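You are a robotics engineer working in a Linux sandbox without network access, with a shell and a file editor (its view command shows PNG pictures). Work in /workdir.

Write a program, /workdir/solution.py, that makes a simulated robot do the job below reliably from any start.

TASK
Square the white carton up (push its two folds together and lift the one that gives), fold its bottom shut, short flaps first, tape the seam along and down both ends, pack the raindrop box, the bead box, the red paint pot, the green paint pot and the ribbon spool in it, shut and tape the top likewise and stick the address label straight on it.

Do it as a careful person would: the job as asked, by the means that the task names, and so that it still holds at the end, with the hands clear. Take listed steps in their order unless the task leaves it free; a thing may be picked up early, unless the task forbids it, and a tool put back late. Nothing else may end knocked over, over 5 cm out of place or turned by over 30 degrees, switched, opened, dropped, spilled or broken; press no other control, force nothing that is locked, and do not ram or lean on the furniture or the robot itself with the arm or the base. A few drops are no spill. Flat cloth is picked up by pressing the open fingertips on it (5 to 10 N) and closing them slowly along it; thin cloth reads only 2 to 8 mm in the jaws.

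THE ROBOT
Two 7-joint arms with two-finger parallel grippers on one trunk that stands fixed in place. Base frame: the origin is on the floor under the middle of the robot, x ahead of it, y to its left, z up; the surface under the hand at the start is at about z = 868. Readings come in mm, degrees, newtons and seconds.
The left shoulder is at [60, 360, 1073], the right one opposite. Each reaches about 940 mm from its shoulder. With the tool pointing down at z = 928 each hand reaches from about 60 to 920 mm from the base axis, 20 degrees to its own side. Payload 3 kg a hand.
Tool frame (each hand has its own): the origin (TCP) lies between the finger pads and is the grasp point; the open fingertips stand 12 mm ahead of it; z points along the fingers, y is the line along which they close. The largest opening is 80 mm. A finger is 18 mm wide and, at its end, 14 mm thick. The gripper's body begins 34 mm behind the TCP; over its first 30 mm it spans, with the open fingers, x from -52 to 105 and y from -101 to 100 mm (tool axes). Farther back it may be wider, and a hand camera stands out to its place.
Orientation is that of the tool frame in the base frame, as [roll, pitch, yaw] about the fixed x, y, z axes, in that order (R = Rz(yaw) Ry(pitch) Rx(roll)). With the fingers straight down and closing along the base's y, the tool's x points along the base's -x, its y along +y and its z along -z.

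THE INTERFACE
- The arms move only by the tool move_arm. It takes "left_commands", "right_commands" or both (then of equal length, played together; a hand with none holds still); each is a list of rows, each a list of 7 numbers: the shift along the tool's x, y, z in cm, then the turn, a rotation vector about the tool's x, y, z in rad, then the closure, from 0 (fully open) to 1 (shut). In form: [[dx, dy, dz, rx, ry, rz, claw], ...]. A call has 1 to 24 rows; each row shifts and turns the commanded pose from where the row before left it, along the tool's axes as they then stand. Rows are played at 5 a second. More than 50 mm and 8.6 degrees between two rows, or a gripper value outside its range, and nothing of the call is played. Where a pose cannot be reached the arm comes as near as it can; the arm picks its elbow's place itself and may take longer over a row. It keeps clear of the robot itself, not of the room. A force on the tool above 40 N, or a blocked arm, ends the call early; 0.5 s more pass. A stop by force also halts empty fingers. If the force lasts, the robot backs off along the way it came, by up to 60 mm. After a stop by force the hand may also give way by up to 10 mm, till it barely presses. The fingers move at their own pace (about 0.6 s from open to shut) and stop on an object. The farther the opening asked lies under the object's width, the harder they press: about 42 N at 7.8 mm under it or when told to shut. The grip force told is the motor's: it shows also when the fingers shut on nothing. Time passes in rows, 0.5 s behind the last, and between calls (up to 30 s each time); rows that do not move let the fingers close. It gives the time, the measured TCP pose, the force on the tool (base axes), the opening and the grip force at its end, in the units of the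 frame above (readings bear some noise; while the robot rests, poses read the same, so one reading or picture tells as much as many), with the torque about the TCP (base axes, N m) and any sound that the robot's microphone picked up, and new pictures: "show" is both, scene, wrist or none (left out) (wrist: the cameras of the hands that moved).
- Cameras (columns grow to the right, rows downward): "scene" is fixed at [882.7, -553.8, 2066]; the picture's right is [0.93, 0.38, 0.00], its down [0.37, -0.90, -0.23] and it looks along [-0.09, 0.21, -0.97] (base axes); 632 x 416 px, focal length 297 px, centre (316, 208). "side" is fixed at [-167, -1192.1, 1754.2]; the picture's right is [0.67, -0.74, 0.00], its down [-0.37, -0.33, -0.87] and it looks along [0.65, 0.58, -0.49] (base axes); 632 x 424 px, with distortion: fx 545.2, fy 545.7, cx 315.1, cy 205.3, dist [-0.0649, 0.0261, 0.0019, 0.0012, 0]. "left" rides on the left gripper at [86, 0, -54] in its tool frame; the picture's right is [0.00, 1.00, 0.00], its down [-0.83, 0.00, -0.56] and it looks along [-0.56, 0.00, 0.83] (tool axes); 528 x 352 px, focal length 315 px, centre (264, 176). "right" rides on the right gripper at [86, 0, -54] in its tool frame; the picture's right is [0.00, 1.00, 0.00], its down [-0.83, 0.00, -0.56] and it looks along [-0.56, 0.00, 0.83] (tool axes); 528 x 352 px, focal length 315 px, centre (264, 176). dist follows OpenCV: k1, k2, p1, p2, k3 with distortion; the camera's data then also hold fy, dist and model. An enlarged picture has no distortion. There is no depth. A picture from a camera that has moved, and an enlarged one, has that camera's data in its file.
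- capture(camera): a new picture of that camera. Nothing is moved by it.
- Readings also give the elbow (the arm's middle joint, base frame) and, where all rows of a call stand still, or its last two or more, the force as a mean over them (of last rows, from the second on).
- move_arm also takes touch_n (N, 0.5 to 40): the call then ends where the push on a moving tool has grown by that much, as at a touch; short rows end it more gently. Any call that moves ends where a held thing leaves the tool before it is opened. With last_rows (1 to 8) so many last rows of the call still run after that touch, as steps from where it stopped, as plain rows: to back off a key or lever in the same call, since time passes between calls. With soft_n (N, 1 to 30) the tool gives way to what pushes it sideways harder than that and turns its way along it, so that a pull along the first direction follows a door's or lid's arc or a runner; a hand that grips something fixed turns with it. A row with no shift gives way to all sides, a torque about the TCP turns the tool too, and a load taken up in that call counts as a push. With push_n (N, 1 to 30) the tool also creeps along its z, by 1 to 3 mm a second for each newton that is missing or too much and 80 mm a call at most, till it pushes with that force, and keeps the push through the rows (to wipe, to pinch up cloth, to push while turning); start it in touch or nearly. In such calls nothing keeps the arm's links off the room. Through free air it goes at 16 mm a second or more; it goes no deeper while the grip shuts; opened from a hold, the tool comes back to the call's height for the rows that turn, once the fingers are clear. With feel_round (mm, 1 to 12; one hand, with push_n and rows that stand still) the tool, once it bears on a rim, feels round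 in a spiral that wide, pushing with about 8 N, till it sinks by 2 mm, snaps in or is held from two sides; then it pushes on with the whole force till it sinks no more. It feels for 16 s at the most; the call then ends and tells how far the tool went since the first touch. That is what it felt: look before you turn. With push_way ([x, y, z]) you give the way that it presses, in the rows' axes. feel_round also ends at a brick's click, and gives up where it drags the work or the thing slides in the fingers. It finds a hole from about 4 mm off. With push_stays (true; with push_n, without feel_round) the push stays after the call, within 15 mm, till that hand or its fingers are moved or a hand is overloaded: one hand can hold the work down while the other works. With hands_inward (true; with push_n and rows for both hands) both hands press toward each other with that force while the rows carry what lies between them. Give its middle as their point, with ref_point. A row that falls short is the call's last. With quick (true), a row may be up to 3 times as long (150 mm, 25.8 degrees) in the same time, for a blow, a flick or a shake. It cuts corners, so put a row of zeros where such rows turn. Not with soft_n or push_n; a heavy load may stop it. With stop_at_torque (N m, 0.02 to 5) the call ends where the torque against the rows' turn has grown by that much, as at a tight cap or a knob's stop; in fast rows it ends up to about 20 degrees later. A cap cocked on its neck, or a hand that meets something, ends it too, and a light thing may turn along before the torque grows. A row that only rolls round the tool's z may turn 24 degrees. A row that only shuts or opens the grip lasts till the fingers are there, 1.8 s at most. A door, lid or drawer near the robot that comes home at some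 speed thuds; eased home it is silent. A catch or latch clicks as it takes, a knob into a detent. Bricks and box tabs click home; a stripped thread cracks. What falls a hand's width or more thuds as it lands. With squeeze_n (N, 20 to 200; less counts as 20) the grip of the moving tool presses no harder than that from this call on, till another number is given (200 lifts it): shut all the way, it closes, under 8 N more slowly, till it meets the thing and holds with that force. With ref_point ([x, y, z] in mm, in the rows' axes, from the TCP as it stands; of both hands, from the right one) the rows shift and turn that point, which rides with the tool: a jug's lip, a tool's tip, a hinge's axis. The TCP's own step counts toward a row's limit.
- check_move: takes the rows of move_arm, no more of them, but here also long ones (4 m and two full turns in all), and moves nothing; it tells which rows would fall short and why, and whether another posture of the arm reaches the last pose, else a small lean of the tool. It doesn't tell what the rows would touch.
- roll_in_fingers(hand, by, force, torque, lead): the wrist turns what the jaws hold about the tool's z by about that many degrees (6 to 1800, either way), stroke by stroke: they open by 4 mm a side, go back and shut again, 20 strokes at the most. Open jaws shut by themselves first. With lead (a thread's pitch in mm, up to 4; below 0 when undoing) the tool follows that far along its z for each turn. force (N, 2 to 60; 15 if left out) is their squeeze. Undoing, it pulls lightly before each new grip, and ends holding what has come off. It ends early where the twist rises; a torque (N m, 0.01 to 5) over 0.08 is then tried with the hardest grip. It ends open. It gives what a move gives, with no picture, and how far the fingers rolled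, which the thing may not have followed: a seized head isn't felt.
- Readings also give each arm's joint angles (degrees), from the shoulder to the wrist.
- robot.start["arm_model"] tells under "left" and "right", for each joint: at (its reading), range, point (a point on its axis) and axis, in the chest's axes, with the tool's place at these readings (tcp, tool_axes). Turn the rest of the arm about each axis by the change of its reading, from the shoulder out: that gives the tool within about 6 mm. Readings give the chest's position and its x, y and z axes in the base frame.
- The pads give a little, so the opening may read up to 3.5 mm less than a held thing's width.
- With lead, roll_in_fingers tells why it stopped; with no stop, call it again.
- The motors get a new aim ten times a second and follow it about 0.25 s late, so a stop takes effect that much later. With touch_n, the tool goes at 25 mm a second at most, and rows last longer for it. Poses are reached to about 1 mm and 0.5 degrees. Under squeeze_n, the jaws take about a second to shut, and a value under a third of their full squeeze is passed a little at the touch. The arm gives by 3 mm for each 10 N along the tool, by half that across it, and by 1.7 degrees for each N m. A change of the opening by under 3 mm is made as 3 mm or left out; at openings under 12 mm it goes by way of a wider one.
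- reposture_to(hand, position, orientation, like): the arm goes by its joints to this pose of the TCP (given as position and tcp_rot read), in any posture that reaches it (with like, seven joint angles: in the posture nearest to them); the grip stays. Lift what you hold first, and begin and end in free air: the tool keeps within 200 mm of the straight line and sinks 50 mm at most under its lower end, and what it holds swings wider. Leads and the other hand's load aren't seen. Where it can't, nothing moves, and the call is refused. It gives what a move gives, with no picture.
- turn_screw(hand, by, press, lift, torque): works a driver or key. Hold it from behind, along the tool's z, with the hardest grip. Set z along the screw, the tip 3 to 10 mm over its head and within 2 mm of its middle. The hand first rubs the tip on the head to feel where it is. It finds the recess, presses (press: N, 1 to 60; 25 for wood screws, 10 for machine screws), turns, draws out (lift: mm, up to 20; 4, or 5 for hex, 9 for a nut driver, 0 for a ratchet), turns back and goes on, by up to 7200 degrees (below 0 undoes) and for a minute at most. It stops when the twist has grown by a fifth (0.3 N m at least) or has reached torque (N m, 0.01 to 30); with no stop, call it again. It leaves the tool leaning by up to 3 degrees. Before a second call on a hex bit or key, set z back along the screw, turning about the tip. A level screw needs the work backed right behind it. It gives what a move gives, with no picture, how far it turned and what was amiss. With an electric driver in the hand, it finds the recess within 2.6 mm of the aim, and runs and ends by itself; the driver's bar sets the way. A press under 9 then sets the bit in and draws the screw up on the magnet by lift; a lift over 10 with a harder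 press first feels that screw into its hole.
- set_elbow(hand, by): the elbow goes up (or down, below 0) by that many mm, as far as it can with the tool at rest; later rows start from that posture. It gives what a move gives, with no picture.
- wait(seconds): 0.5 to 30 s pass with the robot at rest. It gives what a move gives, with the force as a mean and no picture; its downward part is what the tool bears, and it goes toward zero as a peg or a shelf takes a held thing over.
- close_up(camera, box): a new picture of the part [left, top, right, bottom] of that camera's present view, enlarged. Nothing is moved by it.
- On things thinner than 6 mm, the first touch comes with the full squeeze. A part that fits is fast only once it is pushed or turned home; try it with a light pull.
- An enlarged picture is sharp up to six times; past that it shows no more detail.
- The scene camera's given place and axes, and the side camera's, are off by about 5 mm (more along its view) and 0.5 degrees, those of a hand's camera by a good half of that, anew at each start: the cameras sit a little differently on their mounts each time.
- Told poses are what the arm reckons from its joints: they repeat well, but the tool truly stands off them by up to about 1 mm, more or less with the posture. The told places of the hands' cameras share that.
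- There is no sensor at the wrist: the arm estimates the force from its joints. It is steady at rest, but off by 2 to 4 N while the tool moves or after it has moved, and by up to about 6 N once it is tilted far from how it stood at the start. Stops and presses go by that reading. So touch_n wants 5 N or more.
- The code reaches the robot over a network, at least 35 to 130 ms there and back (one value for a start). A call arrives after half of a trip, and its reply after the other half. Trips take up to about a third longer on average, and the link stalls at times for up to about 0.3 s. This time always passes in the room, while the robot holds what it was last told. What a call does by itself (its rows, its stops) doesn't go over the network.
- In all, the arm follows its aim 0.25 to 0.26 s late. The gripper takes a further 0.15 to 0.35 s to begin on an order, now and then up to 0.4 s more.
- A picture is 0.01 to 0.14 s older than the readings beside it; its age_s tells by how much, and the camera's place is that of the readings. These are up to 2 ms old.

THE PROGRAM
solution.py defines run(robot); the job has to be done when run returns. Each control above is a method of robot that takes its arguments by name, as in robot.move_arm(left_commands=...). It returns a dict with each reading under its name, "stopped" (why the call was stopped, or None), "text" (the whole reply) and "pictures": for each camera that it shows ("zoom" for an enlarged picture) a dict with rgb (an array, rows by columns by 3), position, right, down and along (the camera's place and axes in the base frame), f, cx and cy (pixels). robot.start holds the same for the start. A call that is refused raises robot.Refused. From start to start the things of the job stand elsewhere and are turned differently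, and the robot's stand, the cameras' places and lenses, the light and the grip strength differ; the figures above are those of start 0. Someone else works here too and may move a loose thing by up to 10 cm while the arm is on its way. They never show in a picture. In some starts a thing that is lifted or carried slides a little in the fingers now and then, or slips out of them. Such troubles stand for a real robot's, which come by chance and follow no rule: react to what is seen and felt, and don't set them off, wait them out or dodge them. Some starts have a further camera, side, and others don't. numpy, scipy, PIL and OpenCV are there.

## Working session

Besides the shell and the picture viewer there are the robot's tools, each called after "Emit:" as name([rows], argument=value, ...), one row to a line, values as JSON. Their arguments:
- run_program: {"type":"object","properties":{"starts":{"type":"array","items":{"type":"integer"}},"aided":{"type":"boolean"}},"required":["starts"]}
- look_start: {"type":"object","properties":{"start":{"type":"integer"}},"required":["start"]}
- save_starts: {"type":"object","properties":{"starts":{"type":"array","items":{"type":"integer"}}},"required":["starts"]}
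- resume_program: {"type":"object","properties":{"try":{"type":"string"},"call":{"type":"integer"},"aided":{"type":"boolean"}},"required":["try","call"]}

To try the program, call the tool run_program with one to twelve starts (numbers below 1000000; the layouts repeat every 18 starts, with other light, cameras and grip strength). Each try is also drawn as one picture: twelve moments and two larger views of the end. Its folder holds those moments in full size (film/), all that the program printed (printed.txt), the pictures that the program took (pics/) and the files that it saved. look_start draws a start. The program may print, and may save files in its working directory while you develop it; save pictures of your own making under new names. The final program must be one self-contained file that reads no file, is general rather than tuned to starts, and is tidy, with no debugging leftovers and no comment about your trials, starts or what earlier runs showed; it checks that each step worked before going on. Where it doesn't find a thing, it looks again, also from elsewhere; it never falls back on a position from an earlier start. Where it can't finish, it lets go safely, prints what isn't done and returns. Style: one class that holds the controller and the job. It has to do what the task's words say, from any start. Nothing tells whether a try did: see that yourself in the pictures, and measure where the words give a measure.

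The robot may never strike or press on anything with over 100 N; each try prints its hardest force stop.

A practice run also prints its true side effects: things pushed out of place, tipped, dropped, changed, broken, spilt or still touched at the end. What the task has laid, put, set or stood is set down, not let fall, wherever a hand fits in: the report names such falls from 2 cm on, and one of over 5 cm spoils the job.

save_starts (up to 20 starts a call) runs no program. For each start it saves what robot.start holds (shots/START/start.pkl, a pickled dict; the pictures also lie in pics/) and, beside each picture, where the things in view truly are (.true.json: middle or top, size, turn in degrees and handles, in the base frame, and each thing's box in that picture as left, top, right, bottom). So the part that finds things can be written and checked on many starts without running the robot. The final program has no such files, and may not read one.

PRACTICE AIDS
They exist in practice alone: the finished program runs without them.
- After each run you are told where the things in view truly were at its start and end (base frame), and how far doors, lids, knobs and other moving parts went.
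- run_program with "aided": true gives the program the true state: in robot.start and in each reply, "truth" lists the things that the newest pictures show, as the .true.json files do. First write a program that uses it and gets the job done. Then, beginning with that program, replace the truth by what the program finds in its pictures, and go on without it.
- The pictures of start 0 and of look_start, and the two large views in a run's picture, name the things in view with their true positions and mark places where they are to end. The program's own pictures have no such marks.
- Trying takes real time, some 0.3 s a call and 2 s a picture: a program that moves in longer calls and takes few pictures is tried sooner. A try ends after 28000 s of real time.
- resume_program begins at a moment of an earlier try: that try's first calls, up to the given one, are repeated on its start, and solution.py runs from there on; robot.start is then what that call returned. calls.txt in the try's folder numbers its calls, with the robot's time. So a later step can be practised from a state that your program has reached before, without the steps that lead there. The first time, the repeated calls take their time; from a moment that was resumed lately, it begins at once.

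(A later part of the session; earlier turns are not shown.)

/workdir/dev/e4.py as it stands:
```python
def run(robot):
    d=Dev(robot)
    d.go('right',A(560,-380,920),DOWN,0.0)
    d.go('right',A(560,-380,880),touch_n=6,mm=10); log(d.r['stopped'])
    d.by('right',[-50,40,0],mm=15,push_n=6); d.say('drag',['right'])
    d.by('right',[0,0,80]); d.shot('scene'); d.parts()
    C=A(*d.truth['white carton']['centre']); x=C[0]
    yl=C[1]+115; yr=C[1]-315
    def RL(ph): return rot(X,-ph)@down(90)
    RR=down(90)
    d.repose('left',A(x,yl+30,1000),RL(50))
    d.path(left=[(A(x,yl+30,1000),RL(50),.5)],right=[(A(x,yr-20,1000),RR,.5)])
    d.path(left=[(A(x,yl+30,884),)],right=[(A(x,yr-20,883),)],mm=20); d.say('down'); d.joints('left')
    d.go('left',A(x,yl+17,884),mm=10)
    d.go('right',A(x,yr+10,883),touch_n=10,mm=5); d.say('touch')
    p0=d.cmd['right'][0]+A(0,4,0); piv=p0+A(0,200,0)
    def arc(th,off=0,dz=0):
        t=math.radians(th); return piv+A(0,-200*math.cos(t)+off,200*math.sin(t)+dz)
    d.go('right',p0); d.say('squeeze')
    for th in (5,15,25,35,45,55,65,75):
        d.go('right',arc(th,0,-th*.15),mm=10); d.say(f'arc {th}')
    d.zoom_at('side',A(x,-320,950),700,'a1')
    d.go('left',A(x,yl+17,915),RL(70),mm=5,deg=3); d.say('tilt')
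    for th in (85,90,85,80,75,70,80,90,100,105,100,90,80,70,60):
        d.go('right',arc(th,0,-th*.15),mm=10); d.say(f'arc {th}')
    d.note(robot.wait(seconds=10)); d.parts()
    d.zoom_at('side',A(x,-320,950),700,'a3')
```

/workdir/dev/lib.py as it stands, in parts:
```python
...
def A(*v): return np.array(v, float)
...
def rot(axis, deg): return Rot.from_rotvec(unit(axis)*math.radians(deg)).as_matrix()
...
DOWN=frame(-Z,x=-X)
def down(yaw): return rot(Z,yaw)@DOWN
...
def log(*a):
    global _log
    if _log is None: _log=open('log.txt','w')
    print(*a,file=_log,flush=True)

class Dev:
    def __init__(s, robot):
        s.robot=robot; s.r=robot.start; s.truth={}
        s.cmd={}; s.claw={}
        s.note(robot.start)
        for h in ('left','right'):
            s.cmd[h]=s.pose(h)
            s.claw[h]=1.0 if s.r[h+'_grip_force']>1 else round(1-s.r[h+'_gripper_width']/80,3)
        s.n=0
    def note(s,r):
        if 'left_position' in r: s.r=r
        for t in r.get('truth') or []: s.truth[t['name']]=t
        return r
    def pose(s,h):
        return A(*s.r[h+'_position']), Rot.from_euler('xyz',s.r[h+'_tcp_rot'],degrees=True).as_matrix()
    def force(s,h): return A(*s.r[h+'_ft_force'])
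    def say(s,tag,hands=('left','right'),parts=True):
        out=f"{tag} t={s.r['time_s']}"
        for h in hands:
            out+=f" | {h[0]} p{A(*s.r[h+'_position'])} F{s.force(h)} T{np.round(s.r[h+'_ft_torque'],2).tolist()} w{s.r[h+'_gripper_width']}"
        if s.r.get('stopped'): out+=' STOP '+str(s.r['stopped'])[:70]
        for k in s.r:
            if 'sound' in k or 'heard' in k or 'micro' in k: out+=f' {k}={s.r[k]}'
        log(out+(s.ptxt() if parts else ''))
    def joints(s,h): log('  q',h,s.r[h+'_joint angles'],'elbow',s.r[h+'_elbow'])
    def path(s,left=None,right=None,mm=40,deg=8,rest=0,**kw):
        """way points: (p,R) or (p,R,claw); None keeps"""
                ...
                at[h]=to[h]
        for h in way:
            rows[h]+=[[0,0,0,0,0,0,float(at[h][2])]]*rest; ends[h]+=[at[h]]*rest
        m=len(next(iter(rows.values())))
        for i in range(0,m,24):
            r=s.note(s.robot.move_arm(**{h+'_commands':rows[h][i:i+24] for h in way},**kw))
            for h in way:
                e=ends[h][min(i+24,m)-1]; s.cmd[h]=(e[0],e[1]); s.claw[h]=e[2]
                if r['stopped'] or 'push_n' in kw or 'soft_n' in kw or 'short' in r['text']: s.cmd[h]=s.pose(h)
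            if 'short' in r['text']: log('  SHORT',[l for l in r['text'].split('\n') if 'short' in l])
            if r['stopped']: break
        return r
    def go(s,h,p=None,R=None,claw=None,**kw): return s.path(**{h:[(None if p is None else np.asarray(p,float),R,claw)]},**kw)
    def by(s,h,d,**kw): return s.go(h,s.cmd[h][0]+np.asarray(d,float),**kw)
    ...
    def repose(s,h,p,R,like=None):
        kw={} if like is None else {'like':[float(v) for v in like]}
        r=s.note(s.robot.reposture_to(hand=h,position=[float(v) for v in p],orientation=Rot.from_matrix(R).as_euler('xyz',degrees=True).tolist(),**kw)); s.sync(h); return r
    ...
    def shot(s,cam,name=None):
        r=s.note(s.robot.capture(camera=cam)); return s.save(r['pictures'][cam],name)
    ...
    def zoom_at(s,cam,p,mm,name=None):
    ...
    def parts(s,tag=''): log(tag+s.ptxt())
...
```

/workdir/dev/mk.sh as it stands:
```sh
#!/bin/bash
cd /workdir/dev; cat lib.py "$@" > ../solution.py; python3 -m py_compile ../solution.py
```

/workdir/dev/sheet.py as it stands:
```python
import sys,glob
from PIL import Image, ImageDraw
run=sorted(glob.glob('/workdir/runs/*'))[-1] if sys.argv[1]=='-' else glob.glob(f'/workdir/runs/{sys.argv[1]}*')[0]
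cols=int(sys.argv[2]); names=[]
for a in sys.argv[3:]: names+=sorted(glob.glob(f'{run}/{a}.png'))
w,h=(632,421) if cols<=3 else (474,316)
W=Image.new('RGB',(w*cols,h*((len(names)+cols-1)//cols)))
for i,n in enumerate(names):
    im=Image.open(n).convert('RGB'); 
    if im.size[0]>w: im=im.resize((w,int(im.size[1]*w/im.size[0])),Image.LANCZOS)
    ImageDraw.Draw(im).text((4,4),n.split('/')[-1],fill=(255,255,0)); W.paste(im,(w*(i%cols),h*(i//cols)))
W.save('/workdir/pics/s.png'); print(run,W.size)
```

```bash
cd /workdir/dev; ./L; python3 sheet.py - 2 'a?'
```

```text
stopped in row 4 (right hand): the force on the tool changed by as much as was asked; the commanded pose now lies on the row's line, as far along as the tool got
drag t=5.5 | r p[ 510.9 -340.8 894.3] F[ 3.1 -0.4 7.3] w79.9 | C[514.0, -242.0, 870.0] y-91.0 t0 lw=2 bw=178
 | C[513.0, -242.0, 870.0] y-91.0 t0 lw=2 bw=178
down t=13.8 | l p[512.9 -98. 885.9] F[ 0.6 -1.1 5.7] w40.0 | r p[ 512.1 -576.1 880.2] F[-0.1 3.8 4.1] w40.0 | C[513.0, -242.0, 870.0] y-91.0 t0 lw=2 bw=178
 q left [2.3, 34.3, 43.6, 117.8, 75.2, 17.1, 53.1] elbow [285.0, 294.0, 1300.0]
touch t=15.9 | l p[ 513.2 -110.2 884.2] F[ 0.9 0.9 -1.2] w40.0 | r p[ 512.7 -571.7 880.2] F[-0.1 2. 2.1] w40.0 STOP stopped in row 3 (right hand): the force on the tool changed by as muc | C[513.0, -242.0, 870.0] y-91.0 t0 lw=2 bw
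squeeze t=16.6 | l p[ 513.1 -110.5 884.3] F[ 0.8 0.9 -1.3] w40.0 | r p[ 512.2 -570.7 880.4] F[-0.8 -4.1 4.2] w40.0 | C[513.0, -242.0, 870.0] y-91.0 t0 lw=2 bw=178
arc 5 t=17.6 | l p[ 513.3 -110.5 884.1] F[ 0.8 0.7 -1.4] w40.0 | r p[ 511.9 -567.4 895.1] F[ 1.1 0.1 -0.8] w40.0 | C[513.0, -242.0, 870.0] y-91.0 t0 lw=2 bw=178
arc 15 t=18.9 | l p[ 513.3 -110.5 884.2] F[ 0.8 0.8 -1.3] w40.0 | r p[ 512.1 -561. 928.2] F[ 2. 0.5 -1. ] w40.0 | C[513.0, -242.0, 870.0] y-91.0 t0 lw=2 bw=178
arc 25 t=20.3 | l p[ 513.3 -110.5 884.2] F[ 0.9 0.6 -1.1] w40.0 | r p[ 512.5 -549.1 959.7] F[ 1.2 0.6 -1.8] w40.0 | C[513.0, -242.0, 870.0] y-91.0 t0 lw=2 bw=178
arc 35 t=21.6 | l p[ 513.3 -110.4 884.1] F[ 0.8 0.3 -1.3] w40.0 | r p[ 512. -532.2 988. ] F[ 0.6 0.3 -2.1] w40.0 | C[513.0, -242.0, 870.0] y-91.0 t0 lw=2 bw=178
arc 45 t=23.0 | l p[ 513.2 -110.4 884.2] F[ 0.7 0.3 -1.1] w40.0 | r p[ 512.6 -509.9 1013.7] F[-1.1 0.3 -1.2] w40.0 | C[513.0, -242.0, 870.0] y-91.0 t0 lw=2 bw=178
arc 55 t=24.3 | l p[ 513.2 -110.4 884.2] F[ 0.7 0.2 -1. ] w40.0 | r p[ 512.3 -483. 1034.6] F[ 0.6 -0.6 -0.8] w40.0 | C[513.0, -242.0, 870.0] y-91.0 t0 lw=2 bw=178
arc 65 t=25.7 | l p[ 513.2 -110.5 884.2] F[ 0.8 0.3 -0.9] w40.0 | r p[ 512.4 -452.9 1050.2] F[ 0.9 0.2 -0.8] w40.0 | C[513.0, -242.0, 870.0] y-91.0 t0 lw=2 bw=178
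arc 75 t=27.0 | l p[ 513.3 -110.4 884.1] F[ 0.8 0.2 -1. ] w40.0 | r p[ 513.2 -419.9 1060.7] F[ 0.4 1.5 -1.2] w40.0 | C[513.0, -242.0, 870.0] y-91.0 t0 lw=2 bw=178
tilt t=29.2 | l p[ 513.6 -110.1 915.3] F[-0.4 1.3 -1.4] w40.0 | r p[ 512.5 -420.3 1060.9] F[-0.7 1.6 -0.5] w40.0 | C[513.0, -242.0, 870.0] y-91.0 t0 lw=2 bw=178
arc 85 t=30.5 | l p[ 513.7 -109.8 915. ] F[-0.4 1.4 -1.2] w40.0 | r p[ 512.2 -385.6 1065.9] F[ 1.6 -0.4 -1.5] w40.0 | C[513.0, -242.0, 870.0] y-91.0 t0 lw=2 bw=178
arc 90 t=31.5 | l p[ 513.7 -109.9 915. ] F[-0.4 1.4 -1.3] w40.0 | r p[ 512.2 -368. 1065.9] F[ 1.1 0.2 -2. ] w40.0 | C[513.0, -242.0, 870.0] y-91.0 t0 lw=2 bw=178
arc 85 t=32.4 | l p[ 513.7 -109.8 915. ] F[-0.4 1.4 -1.2] w40.0 | r p[ 512.7 -385. 1065.8] F[1.1 0.1 0.3] w40.0 | C[513.0, -242.0, 870.0] y-91.0 t0 lw=2 bw=178
arc 80 t=33.4 | l p[ 513.8 -109.7 915. ] F[-0.4 1.4 -1.2] w40.0 | r p[ 512.7 -402.9 1064.1] F[ 0.3 0.6 -1.4] w40.0 | C[513.0, -242.0, 870.0] y-91.0 t0 lw=2 bw=178
arc 75 t=34.3 | l p[ 513.8 -109.8 915. ] F[-0.3 1.4 -1.3] w40.0 | r p[ 512.5 -420.2 1061.1] F[ 1.8 1.8 -1.7] w40.0 | C[513.0, -242.0, 870.0] y-91.0 t0 lw=2 bw=178
arc 70 t=35.2 | l p[ 513.7 -109.8 915. ] F[-0.5 1.4 -1.2] w40.0 | r p[ 512.7 -436.7 1056.7] F[ 0.3 1.2 -2. ] w40.0 | C[513.0, -242.0, 870.0] y-91.0 t0 lw=2 bw=178
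arc 80 t=36.6 | l p[ 513.7 -109.8 915. ] F[-0.5 1.5 -1.4] w40.0 | r p[ 512.4 -403. 1064.7] F[ 0.7 0.1 -0.1] w40.0 | C[513.0, -242.0, 870.0] y-91.0 t0 lw=2 bw=178
arc 90 t=38.0 | l p[ 513.8 -109.9 915. ] F[-0.4 1.6 -1.4] w40.0 | r p[ 513.1 -367.7 1065.6] F[ 0. -1. -0.7] w40.0 | C[513.0, -242.0, 870.0] y-91.0 t0 lw=2 bw=178
arc 100 t=39.3 | l p[ 513.7 -109.8 915. ] F[-0.5 1.5 -1.3] w40.0 | r p[ 512.6 -333. 1062.2] F[ 0.3 -0.1 -0.5] w40.0 | C[513.0, -242.0, 870.0] y-91.0 t0 lw=2 bw=178
arc 105 t=40.2 | l p[ 513.7 -109.9 915. ] F[-0.4 1.6 -1.2] w40.0 | r p[ 512.6 -316.5 1057.6] F[ 0.7 -0.4 0.4] w40.0 | C[513.0, -242.0, 870.0] y-91.0 t0 lw=2 bw=178
arc 100 t=41.2 | l p[ 513.8 -109.8 915. ] F[-0.1 1.6 -1.2] w40.0 | r p[ 512.8 -332.9 1062. ] F[ 1.2 0. -0.6] w40.0 | C[513.0, -242.0, 870.0] y-91.0 t0 lw=2 bw=178
arc 90 t=42.5 | l p[ 513.8 -109.8 915. ] F[-0.1 1.7 -1.2] w40.0 | r p[ 512.4 -368. 1065.8] F[-0.2 0.7 -0.6] w40.0 | C[513.0, -242.0, 870.0] y-91.0 t0 lw=2 bw=178
arc 80 t=43.9 | l p[ 513.8 -109.8 915. ] F[ 0. 1.6 -1.2] w40.0 | r p[ 512.7 -403. 1064.3] F[ 0.6 1.4 -0.9] w40.0 | C[513.0, -242.0, 870.0] y-91.0 t0 lw=2 bw=178
arc 70 t=45.2 | l p[ 513.7 -109.8 915. ] F[-0.1 1.7 -1.2] w40.0 | r p[ 512.5 -436.5 1056.3] F[ 1.4 0.8 -0.9] w40.0 | C[513.0, -242.0, 870.0] y-91.0 t0 lw=2 bw=178
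arc 60 t=46.6 | l p[ 513.8 -109.7 915. ] F[ 0. 1.5 -1.2] w40.0 | r p[ 512.6 -467.8 1042.8] F[ 0.6 0.6 -1.2] w40.0 | C[513.0, -242.0, 870.0] y-91.0 t0 lw=2 bw=178
 | C[513.0, -242.0, 870.0] y-91.0 t0 lw=2 bw=178
/workdir/runs/009_start8 (1264, 421)
```

View /workdir/pics/s.png

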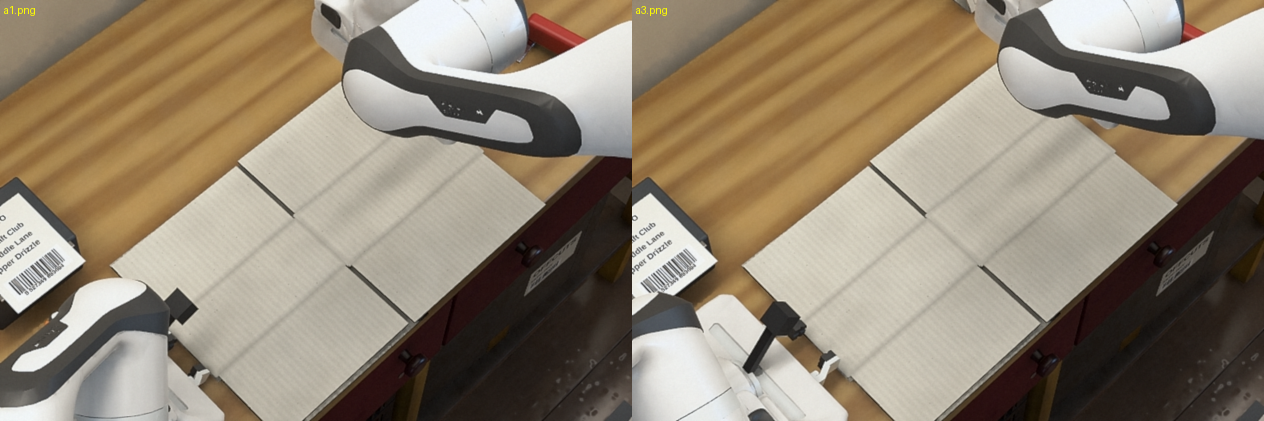

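```bash
cd /workdir/dev; python3 - <<'E'
s=open('lib.py').read()
s=s.replace("""                if r['stopped'] or 'push_n' in kw or 'soft_n' in kw or 'short' in r['text']: s.cmd[h]=s.pose(h)
""","""                if r['stopped'] or 'push_n' in kw or 'soft_n' in kw or 'short' in r['text']: s.cmd[h]=s.pose(h); s.stale.add(h)
                elif h in s.stale and i+24>=m and np.linalg.norm(s.force(h))<3.5: s.cmd[h]=s.pose(h); s.stale.discard(h)
""").replace("s.cmd={}; s.claw={}","s.cmd={}; s.claw={}; s.stale=set()")
open('lib.py','w').write(s)
s=open('e4.py').read()
s=s.replace("d.say(f'arc {th}')\n    d.zoom_at('side',A(x,-320,950),700,'a1')","d.say(f'arc {th}')\n        if d.truth['white carton left wall']['now']<th-15: return\n    d.zoom_at('side',A(x,-320,950),700,'a1')")
s=s.replace("(85,90,85,80,75,70,80,90,100,105,100,90,80,70,60)","(85,90,80,70,90,105,90,80,70,60)").replace("884","885.5").replace("(5,15,25,35,45,55,65,75)","(5,15,30,45,60,75)")
open('e4.py','w').write(s)
E
./mk.sh e4.py
```

```text
(no output)
```

Emit:
run_program(starts=[8], aided=true)

```text
start 8: the program ran to its end; ended at 22 s after 14 calls; force stops 0; side effects: order carton right is still touched; order carton left is still touched; order beads is still touched; picture: runs/010_start8/film.png
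truly, at the start (base frame, mm): white carton middle [560.0, -280.0, 870.0], turned -90.0 degrees; raindrop box middle [450.0, 10.0, 884.0], turned -150.0 degrees; white carton inside top [520.0, -280.0, 971.0], turned -90.0 degrees; bead box middle [606.0, -15.0, 885.0], turned -148.0 degrees; red paint pot middle [426.0, 121.0, 890.0], turned 10.0 degrees; green paint pot middle [607.0, 82.0, 890.0], turned 20.0 degrees; ribbon spool middle [508.0, 117.0, 881.0], turned 32.0 degrees; address label middle [708.0, -50.0, 943.0], turned -90.0 degrees; white carton left bottom flap middle [468.0, -265.0, 877.0], turned to 0.0 degrees (shut 90.0, open 0.0); white carton back bottom flap middle [464.0, -480.0, 881.0], turned to 0.0 degrees (shut 90.0, open 0.0); white carton front bottom flap middle [464.0, -280.0, 870.0], turned to 0.0 degrees (shut 90.0, open 0.0); white carton left wall middle [560.0, -265.0, 877.0], turned to 2.0 degrees (shut 90.0, open 0.0); white carton back wall middle [560.0, -480.0, 881.0], turned to 178.0 degrees (shut 90.0, open 0.0); white carton left top flap middle [652.0, -265.0, 877.0], turned to 0.0 degrees (shut 90.0, open 0.0); white carton back top flap middle [656.0, -480.0, 881.0], turned to 0.0 degrees (shut 90.0, open 0.0); white carton front top flap middle [656.0, -280.0, 870.0], turned to 0.0 degrees (shut 90.0, open 0.0)
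truly, at the end (base frame, mm): white carton middle [514.0, -217.0, 896.0], turned -91.0 degrees; raindrop box middle [450.0, 10.0, 884.0], turned -150.0 degrees; white carton inside top [475.0, -193.0, 995.0], turned -91.0 degrees; bead box middle [606.0, -13.0, 885.0], turned -148.0 degrees; green paint pot middle [607.0, 82.0, 890.0], turned 20.0 degrees; ribbon spool middle [508.0, 117.0, 881.0], turned 32.0 degrees; address label middle [708.0, -50.0, 943.0], turned -90.0 degrees; white carton left wall middle [515.0, -200.0, 899.0], turned to 2.1 degrees (shut 90.0, open 0.0); white carton right wall middle [512.0, -426.0, 948.0], turned to 2.1 degrees (shut 90.0, open 0.0); white carton back wall middle [512.0, -409.0, 952.0], turned to 178.0 degrees (shut 90.0, open 0.0); white carton left top flap middle [607.0, -201.0, 899.0], turned to 0.0 degrees (shut 90.0, open 0.0); white carton left bottom flap middle [422.0, -199.0, 899.0], turned to 0.0 degrees (shut 90.0, open 0.0); white carton right top flap middle [604.0, -426.0, 948.0], turned to -0.0 degrees (shut 90.0, open 0.0); white carton right bottom flap middle [419.0, -424.0, 948.0], turned to 0.0 degrees (shut 90.0, open 0.0); white carton front top flap middle [611.0, -218.0, 896.0], turned to 0.0 degrees (shut 90.0, open 0.0); white carton front bottom flap middle [418.0, -216.0, 896.0], turned to 0.0 degrees (shut 90.0, open 0.0)
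truly, parts that move: white carton left bottom flap turns from 90 (shut) to 0 (open) degrees: 0 at the start, 0 to 0 on the way, 0 at the end; white carton back bottom flap turns from 90 (shut) to 0 (open) degrees: 0 at the start, 0 to 0 on the way, 0 at the end; white carton front bottom flap turns from 90 (shut) to 0 (open) degrees: 0 at the start, 0 to 0 on the way, 0 at the end; white carton left wall turns from 90 (shut) to 0 (open) degrees: 2 at the start, 2 to 2.1 on the way, 2.1 at the end; white carton back wall turns from 90 (shut) to 0 (open) degrees: 178 at the start, 178 to 178 on the way, 178 at the end; white carton left top flap turns from 90 (shut) to 0 (open) degrees: 0 at the start, 0 to 0 on the way, 0 at the end; white carton back top flap turns from 90 (shut) to 0 (open) degrees: 0 at the start, 0 to 0 on the way, 0 at the end; white carton front top flap turns from 90 (shut) to 0 (open) degrees: 0 at the start, 0 to 0 on the way, 0 at the end
```

```bash
cd /workdir/dev; ./L | sed 's/ w40.0//g'; python3 sheet.py - 2 'a?'
```

```text
stopped in row 4 (right hand): the force on the tool changed by as much as was asked; the commanded pose now lies on the row's line, as far along as the tool got
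drag t=5.5 | r p[ 510.9 -340.8 894.3] F[ 3.1 -0.4 7.3] w79.9 | C[514.0, -242.0, 870.0] y-91.0 t0 lw=2 bw=178
 | C[513.0, -242.0, 870.0] y-91.0 t0 lw=2 bw=178
down t=13.8 | l p[513.2 -98.2 886.2] F[ 0.8 -1.6 4.4] | r p[ 513.8 -577.6 882.3] F[ 0.9 0.9 -1.1] | C[513.0, -242.0, 870.0] y-91.0 t0 lw=2 bw=178
 q left [2.3, 34.2, 43.6, 117.8, 75.1, 17.1, 53.6] elbow [285.0, 294.0, 1301.0]
touch t=16.8 | l p[ 513.7 -107.1 886.3] F[ 1.2 0.5 -0.4] | r p[ 513.3 -551.7 883.4] F[ 0.7 0.6 -0.5] STOP stopped in row 6 (right hand): the force on the tool changed by as muc | C[513.0, -228.0, 870.0] y-90.0 t0 lw=2 
squeeze t=17.5 | l p[ 513.8 -106. 886.4] F[0.8 2.9 0.3] | r p[ 513.9 -549.9 883.4] F[ 0.5 -5.5 1.3] | C[513.0, -227.0, 870.0] y-90.0 t0 lw=2 bw=178
arc 5 t=18.5 | l p[ 514.3 -105.2 886.6] F[ 1.3 4.1 -0.2] | r p[ 514. -548.7 899. ] F[ 1.4 -3.8 -1.3] | C[513.0, -226.0, 874.0] y-90.0 t2 lw=2 bw=178
arc 15 t=19.8 | l p[ 514.7 -103.8 886.3] F[0. 7.6 0.5] | r p[ 513.1 -544.7 932.6] F[ 0.8 -9.6 -1.3] | C[513.0, -224.0, 883.0] y-91.0 t6 lw=2 bw=178
arc 30 t=21.6 | l p[516.5 -98. 886.2] F[-1.4 18.5 2.8] | r p[ 513.8 -529.8 981.8] F[ 1.3 -22.4 2. ] | C[514.0, -217.0, 896.0] y-91.0 t13 lw=2 bw=178Traceback (most recent call last):
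    fh = fp.fileno()
         ^^^^^^^^^
AttributeError: '_idat' object has no attribute 'fileno'

During handling of the above exception, another exception occurred:

Traceback (most recent call last):
  File "/workdir/dev/sheet.py", line 12, in <module>
    W.save('/workdir/pics/s.png'); print(run,W.size)
    ~~~~~~^^^^^^^^^^^^^^^^^^^^^^^
ValueError: cannot write empty image
```

View /workdir/pics/s.png

```bash
cd /workdir/dev; cat > e5.py <<'E'
def run(robot):
    d=Dev(robot)
    d.go('right',A(560,-380,920),DOWN,0.0)
    d.go('right',A(560,-380,880),touch_n=6,mm=10)
    d.by('right',[-50,10,0],mm=15,push_n=6)
    d.by('right',[0,0,80]); d.shot('scene')
    C=A(*d.truth['white carton']['centre']); x=C[0]
    yl=C[1]+115; yr=C[1]-315
    RL=down(-90); RR=down(90)
    d.path(left=[(A(x,yl+20,960),RL,.5)],right=[(A(x,yr-20,960),RR,.5)])
    for zl,tl,F in ((881.5,0,6),(881.5,0,12),(883.5,0,6),(883.5,0,12),(883.5,0,25),(883,10,12),(883,-10,12),(883,10,25)):
        C=A(*d.truth['white carton']['centre']); yl=C[1]+115; yr=C[1]-315
        d.path(left=[(A(x,yl+22,zl+20),rot(X,-tl)@RL),(A(x,yl+22,zl),)],right=[(A(x,yr-22,903),),(A(x,yr-22,884),)],mm=15)
        d.path(left=[(A(x,yl+10+max(tl,0)*.2,zl),)],right=[(A(x,yr-10,884),)],mm=10)
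        for i in range(12):
            f=(d.force('left')[1]-d.force('right')[1])/2
            if f>F-1: break
            s=np.clip((F-f)*.12,.4,2); d.path(left=[(d.cmd['left'][0]+A(0,-s,0),)],right=[(d.cmd['right'][0]+A(0,s,0),)])
        p0=d.cmd['right'][0]; o=f'zl {zl} tilt {tl} F {f:.1f}:'
        for dz in (4,8,14,24):
            d.go('right',p0+A(0,dz*dz/400+dz*.03,dz),mm=4)
            o+=f" [{dz}: lw {d.truth['white carton left wall']['now']} z {d.truth['white carton']['centre'][2]} F {d.force('left')[1]:.0f} {d.force('left')[2]:.1f}]"
        log(o)
        d.go('right',p0,mm=8)
        d.path(left=[(d.cmd['left'][0]+A(0,20,0),)],right=[(d.cmd['right'][0]+A(0,-20,0),)],mm=10)
E
./mk.sh e5.py
```

```text
(no output)
```

Emit:
run_program(starts=[8], aided=true)

```text
start 8: the program ran to its end; ended at 123 s after 129 calls; force stops 0; side effects: none; picture: runs/011_start8/film.png
truly, at the start (base frame, mm): white carton middle [560.0, -280.0, 870.0], turned -90.0 degrees; raindrop box middle [450.0, 10.0, 884.0], turned -150.0 degrees; white carton inside top [520.0, -280.0, 971.0], turned -90.0 degrees; bead box middle [606.0, -15.0, 885.0], turned -148.0 degrees; red paint pot middle [426.0, 121.0, 890.0], turned 10.0 degrees; green paint pot middle [607.0, 82.0, 890.0], turned 20.0 degrees; ribbon spool middle [508.0, 117.0, 881.0], turned 32.0 degrees; address label middle [708.0, -50.0, 943.0], turned -90.0 degrees; white carton left bottom flap middle [468.0, -265.0, 877.0], turned to 0.0 degrees (shut 90.0, open 0.0); white carton back bottom flap middle [464.0, -480.0, 881.0], turned to 0.0 degrees (shut 90.0, open 0.0); white carton front bottom flap middle [464.0, -280.0, 870.0], turned to 0.0 degrees (shut 90.0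, open 0.0); white carton left wall middle [560.0, -265.0, 877.0], turned to 2.0 degrees (shut 90.0, open 0.0); white carton back wall middle [560.0, -480.0, 881.0], turned to 178.0 degrees (shut 90.0, open 0.0); white carton left top flap middle [652.0, -265.0, 877.0], turned to 0.0 degrees (shut 90.0, open 0.0); white carton back top flap middle [656.0, -480.0, 881.0], turned to 0.0 degrees (shut 90.0, open 0.0); white carton front top flap middle [656.0, -280.0, 870.0], turned to 0.0 degrees (shut 90.0, open 0.0)
truly, at the end (base frame, mm): white carton middle [514.0, -269.0, 870.0], turned -90.0 degrees; raindrop box middle [450.0, 10.0, 884.0], turned -150.0 degrees; white carton inside top [475.0, -269.0, 971.0], turned -90.0 degrees; bead box middle [606.0, -15.0, 885.0], turned -148.0 degrees; green paint pot middle [607.0, 82.0, 890.0], turned 20.0 degrees; ribbon spool middle [508.0, 117.0, 881.0], turned 32.0 degrees; address label middle [708.0, -50.0, 943.0], turned -90.0 degrees; white carton right wall middle [514.0, -484.0, 873.0], turned to 2.0 degrees (shut 90.0, open 0.0); white carton left wall middle [514.0, -254.0, 877.0], turned to 2.0 degrees (shut 90.0, open 0.0); red tape gun middle [569.0, -716.0, 897.0], turned 10.0 degrees; white carton back wall middle [514.0, -469.0, 881.0], turned to 178.0 degrees (shut 90.0, open 0.0); white carton left bottom flap middle [422.0, -253.0, 877.0], turned to 0.0 degrees (shut 90.0, open 0.0); white carton right bottom flap middle [422.0, -484.0, 873.0], turned to -0.0 degrees (shut 90.0, open 0.0); white carton right top flap middle [606.0, -484.0, 873.0], turned to -0.0 degrees (shut 90.0, open 0.0); white carton left top flap middle [607.0, -254.0, 877.0], turned to 0.0 degrees (shut 90.0, open 0.0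); white carton back bottom flap middle [418.0, -468.0, 881.0], turned to 0.0 degrees (shut 90.0, open 0.0)
truly, parts that move: white carton left bottom flap turns from 90 (shut) to 0 (open) degrees: 0 at the start, 0 to 0 on the way, 0 at the end; white carton back bottom flap turns from 90 (shut) to 0 (open) degrees: 0 at the start, 0 to 0 on the way, 0 at the end; white carton front bottom flap turns from 90 (shut) to 0 (open) degrees: 0 at the start, 0 to 0 on the way, 0 at the end; white carton left wall turns from 90 (shut) to 0 (open) degrees: 2 at the start, 2 to 9.7 on the way, 2 at the end; white carton back wall turns from 90 (shut) to 0 (open) degrees: 178 at the start, 170.3 to 178 on the way, 178 at the end; white carton left top flap turns from 90 (shut) to 0 (open) degrees: 0 at the start, 0 to 0 on the way, 0 at the end; white carton back top flap turns from 90 (shut) to 0 (open) degrees: 0 at the start, 0 to 0 on the way, 0 at the end; white carton front top flap turns from 90 (shut) to 0 (open) degrees: 0 at the start, 0 to 0 on the way, 0 at the end
```

```bash
cd /workdir/dev; ./L
```

```text
zl 881.5 tilt 0 F 5.1: [4: lw 2.0 z 871.0 F 6 -0.1] [8: lw 2.0 z 872.0 F 6 -0.1] [14: lw 2.0 z 874.0 F 6 -0.3] [24: lw 2.0 z 876.0 F 9 0.9]
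zl 881.5 tilt 0 F 12.1: [4: lw 2.0 z 871.0 F 12 3.2] [8: lw 2.0 z 872.0 F 12 3.8] [14: lw 2.0 z 874.0 F 12 3.3] [24: lw 2.0 z 876.0 F 12 3.2]
zl 883.5 tilt 0 F 7.3: [4: lw 2.0 z 871.0 F 7 1.8] [8: lw 2.0 z 872.0 F 7 1.6] [14: lw 2.0 z 874.0 F 7 1.5] [24: lw 2.0 z 876.0 F 9 2.3]
zl 883.5 tilt 0 F 11.2: [4: lw 2.0 z 871.0 F 12 1.8] [8: lw 2.0 z 872.0 F 12 1.7] [14: lw 2.0 z 874.0 F 13 1.7] [24: lw 2.0 z 876.0 F 14 2.3]
zl 883.5 tilt 0 F 24.8: [4: lw 3.6 z 870.0 F 24 6.1] [8: lw 4.7 z 870.0 F 26 7.0] [14: lw 6.7 z 870.0 F 26 6.9] [24: lw 9.7 z 870.0 F 25 6.3]
zl 883 tilt 10 F 11.6: [4: lw 2.0 z 871.0 F 13 1.3] [8: lw 2.1 z 872.0 F 13 0.8] [14: lw 2.1 z 874.0 F 14 1.4] [24: lw 2.1 z 876.0 F 14 1.4]
zl 883 tilt -10 F 11.2: [4: lw 2.1 z 871.0 F 11 2.4] [8: lw 2.1 z 872.0 F 12 3.1] [14: lw 2.1 z 874.0 F 12 3.1] [24: lw 2.1 z 876.0 F 12 2.9]
zl 883 tilt 10 F 26.3: [4: lw 3.5 z 870.0 F 27 5.6] [8: lw 4.8 z 870.0 F 26 5.3] [14: lw 6.5 z 870.0 F 27 5.5] [24: lw 9.6 z 870.0 F 26 5.4]
```

```bash
cd /workdir/dev
cat > e4.py <<'E'
def run(robot):
    d=Dev(robot)
    d.go('right',A(560,-380,920),DOWN,0.0)
    d.go('right',A(560,-380,880),touch_n=6,mm=10)
    d.by('right',[-60,10,0],mm=15,push_n=6)
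    d.by('right',[0,0,80]); d.shot('scene')
    C=A(*d.truth['white carton']['centre']); x=C[0]
    yl=C[1]+115; yr=C[1]-315
    def RL(ph): return rot(X,-ph)@down(90)
    RR=down(90)
    d.repose('left',A(x,yl+30,1000),RL(5))
    d.path(left=[(A(x,yl+22,960),RL(5),.5)],right=[(A(x,yr-22,960),RR,.5)])
    d.path(left=[(A(x,yl+22,883.5),)],right=[(A(x,yr-22,884),)],mm=20); d.joints('left')
    d.path(left=[(A(x,yl+10,883.5),)],right=[(A(x,yr-10,884),)],mm=10)
    for i in range(12):
        f=(d.force('left')[1]-d.force('right')[1])/2
        if f>24: break
        s=np.clip((25-f)*.15,.4,2); d.path(left=[(d.cmd['left'][0]+A(0,-s,0),)],right=[(d.cmd['right'][0]+A(0,s,0),)])
    d.say('squeeze')
    p0=d.cmd['right'][0]; piv=p0+A(0,200,-7); l0=d.cmd['left'][0]
    def arc(th,off=0,dz=0):
        t=math.radians(th); return piv+A(0,-200*math.cos(t)+off,200*math.sin(t)+dz)
    def Lp(ph,up=0): return (l0+A(0,3+ph*.14,ph*.045+up),RL(ph))
    for th,ph in ((5,5),(10,5),(20,15),(30,30),(45,45),(60,52),(75,52)):
        d.path(right=[(arc(th,-min(th-5,15)*.3,-max(th-20,0)*.2),)],left=[Lp(ph) if th>10 else (l0,)],mm=8,deg=3); d.say(f'arc {th}')
        if d.truth['white carton left wall']['now']<th-15: return
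    d.zoom_at('side',A(x,-320,950),700,'a1')
    d.path(left=[Lp(72,30)],mm=5,deg=3); d.say('tilt')
    for th in (85,90,80,70,90,105,90,80,70,60):
        d.go('right',arc(th,-4,-(th-20)*.2),mm=10); d.say(f'arc {th}',['right'])
    d.note(robot.wait(seconds=10)); d.parts()
    d.zoom_at('side',A(x,-320,950),700,'a3')
E
./mk.sh e4.py
```

```text
(no output)
```

Emit:
run_program(starts=[8], aided=true)

```text
start 8: the program ran to its end; ended at 60 s after 39 calls; force stops 0; side effects: order carton right is still touched; picture: runs/012_start8/film.png
truly, at the start (base frame, mm): white carton middle [560.0, -280.0, 870.0], turned -90.0 degrees; raindrop box middle [450.0, 10.0, 884.0], turned -150.0 degrees; white carton inside top [520.0, -280.0, 971.0], turned -90.0 degrees; bead box middle [606.0, -15.0, 885.0], turned -148.0 degrees; red paint pot middle [426.0, 121.0, 890.0], turned 10.0 degrees; green paint pot middle [607.0, 82.0, 890.0], turned 20.0 degrees; ribbon spool middle [508.0, 117.0, 881.0], turned 32.0 degrees; address label middle [708.0, -50.0, 943.0], turned -90.0 degrees; white carton left bottom flap middle [468.0, -265.0, 877.0], turned to 0.0 degrees (shut 90.0, open 0.0); white carton back bottom flap middle [464.0, -480.0, 881.0], turned to 0.0 degrees (shut 90.0, open 0.0); white carton front bottom flap middle [464.0, -280.0, 870.0], turned to 0.0 degrees (shut 90.0, open 0.0); white carton left wall middle [560.0, -265.0, 877.0], turned to 2.0 degrees (shut 90.0, open 0.0); white carton back wall middle [560.0, -480.0, 881.0], turned to 178.0 degrees (shut 90.0, open 0.0); white carton left top flap middle [652.0, -265.0, 877.0], turned to 0.0 degrees (shut 90.0, open 0.0); white carton back top flap middle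 [656.0, -480.0, 881.0], turned to 0.0 degrees (shut 90.0, open 0.0); white carton front top flap middle [656.0, -280.0, 870.0], turned to 0.0 degrees (shut 90.0, open 0.0)
truly, at the end (base frame, mm): white carton middle [505.0, -290.0, 870.0], turned -90.0 degrees; raindrop box middle [450.0, 10.0, 884.0], turned -150.0 degrees; white carton inside top [465.0, -290.0, 971.0], turned -90.0 degrees; bead box middle [606.0, -15.0, 885.0], turned -148.0 degrees; green paint pot middle [607.0, 82.0, 890.0], turned 20.0 degrees; ribbon spool middle [508.0, 117.0, 881.0], turned 32.0 degrees; address label middle [708.0, -50.0, 943.0], turned -90.0 degrees; white carton left wall middle [505.0, -209.0, 966.0], turned to 69.4 degrees (shut 90.0, open 0.0); white carton right wall middle [505.0, -442.0, 965.0], turned to 69.4 degrees (shut 90.0, open 0.0); white carton left bottom flap middle [412.0, -209.0, 966.0], turned to 0.0 degrees (shut 90.0, open 0.0); white carton left top flap middle [597.0, -209.0, 966.0], turned to 0.0 degrees (shut 90.0, open 0.0); white carton right top flap middle [597.0, -442.0, 965.0], turned to -0.0 degrees (shut 90.0, open 0.0); white carton right bottom flap middle [412.0, -442.0, 965.0], turned to -0.0 degrees (shut 90.0, open 0.0); white carton back wall middle [505.0, -360.0, 1061.0], turned to 110.6 degrees (shut 90.0, open 0.0); white carton back top flap middle [601.0, -361.0, 1061.0], turned to 0.0 degrees (shut 90.0, open 0.0); white carton back bottom flap middle [408.0, -360.0, 1061.0], turned to 0.0 degrees (shut 90.0, open 0.0)
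truly, parts that move: white carton left bottom flap turns from 90 (shut) to 0 (open) degrees: 0 at the start, 0 to 0 on the way, 0 at the end; white carton back bottom flap turns from 90 (shut) to 0 (open) degrees: 0 at the start, 0 to 0 on the way, 0 at the end; white carton front bottom flap turns from 90 (shut) to 0 (open) degrees: 0 at the start, 0 to 0.1 on the way, 0.1 at the end; white carton left wall turns from 90 (shut) to 0 (open) degrees: 2 at the start, 2 to 123.6 on the way, 69.4 at the end; white carton back wall turns from 90 (shut) to 0 (open) degrees: 178 at the start, 56.4 to 178 on the way, 110.6 at the end; white carton left top flap turns from 90 (shut) to 0 (open) degrees: 0 at the start, 0 to 0 on the way, 0 at the end; white carton back top flap turns from 90 (shut) to 0 (open) degrees: 0 at the start, 0 to 0 on the way, 0 at the end; white carton front top flap turns from 90 (shut) to 0 (open) degrees: 0 at the start, 0 to 0 on the way, 0 at the end
```

```bash
cd /workdir/dev; ./L | sed 's/ w40.0//g'; python3 sheet.py - 2 'a?' 2>/dev/null
```

```text
 q left [-80.0, -57.0, 114.7, 99.7, 63.4, 62.8, 102.7] elbow [85.0, 67.0, 1215.9]
squeeze t=22.1 | l p[ 507.2 -147.1 883.3] F[-1.6 26.3 4.3] w40.3 | r p[ 503.9 -593.3 885.3] F[ 3. -25.3 -0.7] | C[506.0, -271.0, 870.0] y-91.0 t0 lw=2 bw=178
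arc 5 t=23.1 | l p[ 507.2 -146.6 883.3] F[-1.3 26.3 3.9] w40.3 | r p[ 504.4 -592.3 896.5] F[ 1.1 -25.3 -0.4] | C[507.0, -270.0, 870.0] y-91.0 t0 lw=6 bw=174
arc 10 t=24.2 | l p[ 507.2 -146.7 883.3] F[-0.9 26.2 3.8] w40.3 | r p[ 505.2 -590.2 914.6] F[ 2.4 -22.7 1.3] w40.3 | C[507.0, -271.0, 870.0] y-91.0 t0 lw=11 bw=169
arc 20 t=25.8 | l p[ 505.7 -144.9 883. ] F[-0.4 16. -1.1] | r p[ 505.2 -581.7 947.7] F[ 1.8 -16.4 3.5] w40.3 | C[506.0, -271.0, 870.0] y-91.0 t0 lw=21 bw=159
arc 30 t=27.3 | l p[ 506.1 -143. 884.4] F[-0.4 14.2 -1.5] w40.3 | r p[ 505.1 -567. 979.3] F[ 1.5 -13. 4.9] w40.3 | C[506.0, -271.0, 873.0] y-91.0 t1 lw=32 bw=148
arc 45 t=29.4 | l p[ 505.2 -142.9 885.2] F[-0.9 10.5 -1.2] | r p[ 505. -532.1 1017. ] F[ 0.2 -6.2 4.5] | C[506.0, -272.0, 875.0] y-90.0 t3 lw=50 bw=130
arc 60 t=31.3 | l p[ 503.9 -144.6 884.4] F[ 1.1 4. -1.2] | r p[ 505.4 -489.7 1043.2] F[ 0.5 -3.1 1.7] | C[505.0, -274.0, 876.0] y-90.0 t3 lw=66 bw=114
arc 75 t=33.3 | l p[ 503.8 -144.7 884.4] F[ 1.1 4. -1.3] | r p[ 505.2 -441.2 1061. ] F[ 0.4 -2. 2.4] | C[505.0, -274.0, 876.0] y-90.0 t3 lw=82 bw=98
tilt t=35.4 | l p[ 504.1 -142.7 916.4] F[ 0.8 0.7 -2.6] | r p[ 505. -441.1 1059.2] F[ 0.9 -1. -0.8] | C[505.0, -268.0, 894.0] y-90.0 t12 lw=88 bw=92
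arc 85 t=36.8 | r p[ 505.3 -406. 1065.1] F[ 0.8 -1.2 5.9] | C[505.0, -268.0, 894.0] y-90.0 t12 lw=99 bw=81
arc 90 t=37.7 | r p[ 505.1 -388.1 1062.2] F[ 0.2 -2.5 -0.7] | C[505.0, -269.0, 894.0] y-90.0 t12 lw=104 bw=76
arc 80 t=39.0 | r p[ 504.7 -423.1 1061.5] F[ 1.1 -0.2 -1. ] | C[505.0, -268.0, 894.0] y-90.0 t12 lw=94 bw=86
arc 70 t=40.4 | r p[ 504.6 -457.1 1054.6] F[ 0.9 0.5 -0.3] | C[505.0, -268.0, 894.0] y-90.0 t12 lw=84 bw=96
arc 90 t=42.4 | r p[ 504.5 -388.5 1062.3] F[-0.1 -0.3 -0.2] | C[505.0, -269.0, 894.0] y-90.0 t12 lw=104 bw=76
arc 105 t=44.1 | r p[ 505. -335.9 1053.6] F[ 1.2 -1.1 0.2] | C[505.0, -275.0, 896.0] y-90.0 t13 lw=124 bw=56
arc 90 t=45.8 | r p[ 504.8 -388. 1062.8] F[ 0.9 -0.1 -0.8] | C[505.0, -291.0, 870.0] y-90.0 t0 lw=99 bw=81
arc 80 t=47.2 | r p[ 504.5 -423.1 1061.8] F[ 0.6 -1.2 -1.9] | C[505.0, -291.0, 870.0] y-90.0 t0 lw=88 bw=92
arc 70 t=48.5 | r p[ 505.3 -456.7 1054.2] F[ 1.4 0.2 -0.6] | C[505.0, -290.0, 870.0] y-90.0 t0 lw=79 bw=101
arc 60 t=49.9 | r p[ 504.6 -488.4 1041.2] F[ 0.3 0.3 -1.6] | C[505.0, -290.0, 870.0] y-90.0 t0 lw=69 bw=111
 | C[505.0, -290.0, 870.0] y-90.0 t0 lw=69 bw=111
/workdir/runs/012_start8 (1264, 421)
```

View /workdir/pics/s.png

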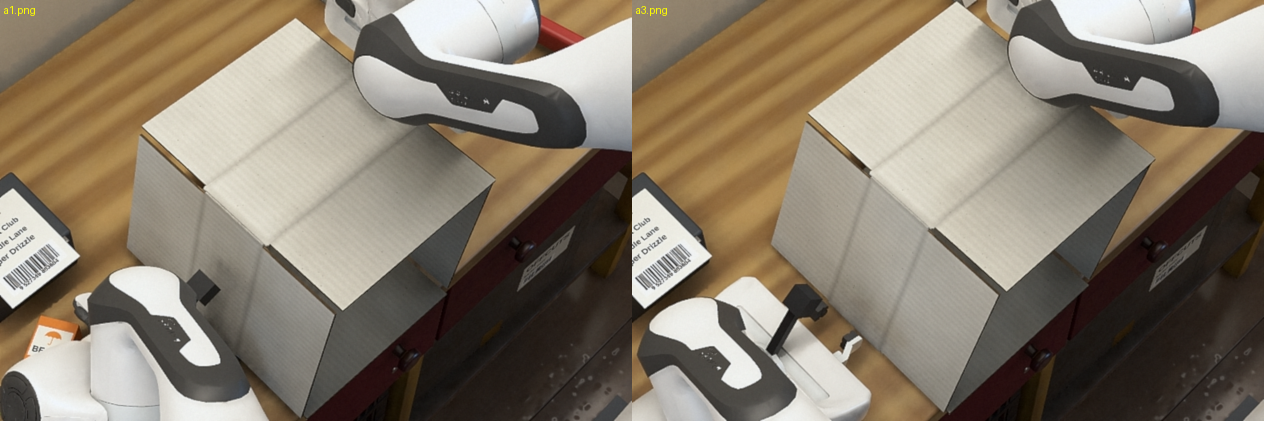

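```bash
cd /workdir/dev; cat > e5.py <<'E'
def run(robot):
    d=Dev(robot)
    piv=A(505,-405,871); p=d.cmd['right'][0]; v=p-piv
    for a in range(5,60,6):
        d.go('right',piv+rot(X,a)@v,mm=6); d.say(f'{a}',['right'])
E
./mk.sh e5.py
```

```text
(no output)
```

Emit:
resume_program(try="012_start8", call=39, aided=true)

```text
start 8: the program ran to its end; ended at 74 s after 10 calls; force stops 0; side effects: none; picture: runs/013_start8/film.png
truly, at the start (base frame, mm): white carton middle [560.0, -280.0, 870.0], turned -90.0 degrees; raindrop box middle [450.0, 10.0, 884.0], turned -150.0 degrees; white carton inside top [520.0, -280.0, 971.0], turned -90.0 degrees; bead box middle [606.0, -15.0, 885.0], turned -148.0 degrees; red paint pot middle [426.0, 121.0, 890.0], turned 10.0 degrees; green paint pot middle [607.0, 82.0, 890.0], turned 20.0 degrees; ribbon spool middle [508.0, 117.0, 881.0], turned 32.0 degrees; address label middle [708.0, -50.0, 943.0], turned -90.0 degrees; white carton left bottom flap middle [468.0, -265.0, 877.0], turned to 0.0 degrees (shut 90.0, open 0.0); white carton back bottom flap middle [464.0, -480.0, 881.0], turned to 0.0 degrees (shut 90.0, open 0.0); white carton front bottom flap middle [464.0, -280.0, 870.0], turned to 0.0 degrees (shut 90.0, open 0.0); white carton left wall middle [560.0, -265.0, 877.0], turned to 2.0 degrees (shut 90.0, open 0.0); white carton back wall middle [560.0, -480.0, 881.0], turned to 178.0 degrees (shut 90.0, open 0.0); white carton left top flap middle [652.0, -265.0, 877.0], turned to 0.0 degrees (shut 90.0, open 0.0); white carton back top flap middle [656.0, -480.0, 881.0], turned to 0.0 degrees (shut 90.0, open 0.0); white carton front top flap middle [656.0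, -280.0, 870.0], turned to 0.0 degrees (shut 90.0, open 0.0)
truly, at the end (base frame, mm): white carton middle [505.0, -273.0, 870.0], turned -90.0 degrees; raindrop box middle [450.0, 10.0, 884.0], turned -150.0 degrees; white carton inside top [466.0, -273.0, 971.0], turned -90.0 degrees; bead box middle [606.0, -15.0, 885.0], turned -148.0 degrees; green paint pot middle [607.0, 82.0, 890.0], turned 20.0 degrees; ribbon spool middle [508.0, 117.0, 881.0], turned 32.0 degrees; address label middle [708.0, -50.0, 943.0], turned -90.0 degrees; white carton left wall middle [505.0, -255.0, 897.0], turned to 13.3 degrees (shut 90.0, open 0.0); white carton back wall middle [505.0, -468.0, 920.0], turned to 166.7 degrees (shut 90.0, open 0.0); white carton right top flap middle [597.0, -486.0, 893.0], turned to -0.0 degrees (shut 90.0, open 0.0); white carton right bottom flap middle [412.0, -486.0, 893.0], turned to -0.0 degrees (shut 90.0, open 0.0); red tape gun middle [569.0, -716.0, 897.0], turned 10.0 degrees; white carton left bottom flap middle [413.0, -255.0, 897.0], turned to 0.0 degrees (shut 90.0, open 0.0); white carton left top flap middle [598.0, -255.0, 897.0], turned to 0.0 degrees (shut 90.0, open 0.0); white carton back top flap middle [601.0, -468.0, 920.0], turned to 0.0 degrees (shut 90.0, open 0.0); white carton back bottom flap middle [409.0, -468.0, 920.0], turned to 0.0 degrees (shut 90.0, open 0.0)
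truly, parts that move: white carton left bottom flap turns from 90 (shut) to 0 (open) degrees: 0 at the start, 0 to 0 on the way, 0 at the end; white carton back bottom flap turns from 90 (shut) to 0 (open) degrees: 0 at the start, 0 to 0 on the way, 0 at the end; white carton front bottom flap turns from 90 (shut) to 0 (open) degrees: 0 at the start, 0 to 0.1 on the way, 0.1 at the end; white carton left wall turns from 90 (shut) to 0 (open) degrees: 2 at the start, 2 to 123.6 on the way, 13.3 at the end; white carton back wall turns from 90 (shut) to 0 (open) degrees: 178 at the start, 56.4 to 178 on the way, 166.7 at the end; white carton left top flap turns from 90 (shut) to 0 (open) degrees: 0 at the start, 0 to 0 on the way, 0 at the end; white carton back top flap turns from 90 (shut) to 0 (open) degrees: 0 at the start, 0 to 0 on the way, 0 at the end; white carton front top flap turns from 90 (shut) to 0 (open) degrees: 0 at the start, 0 to 0 on the way, 0 at the end
```

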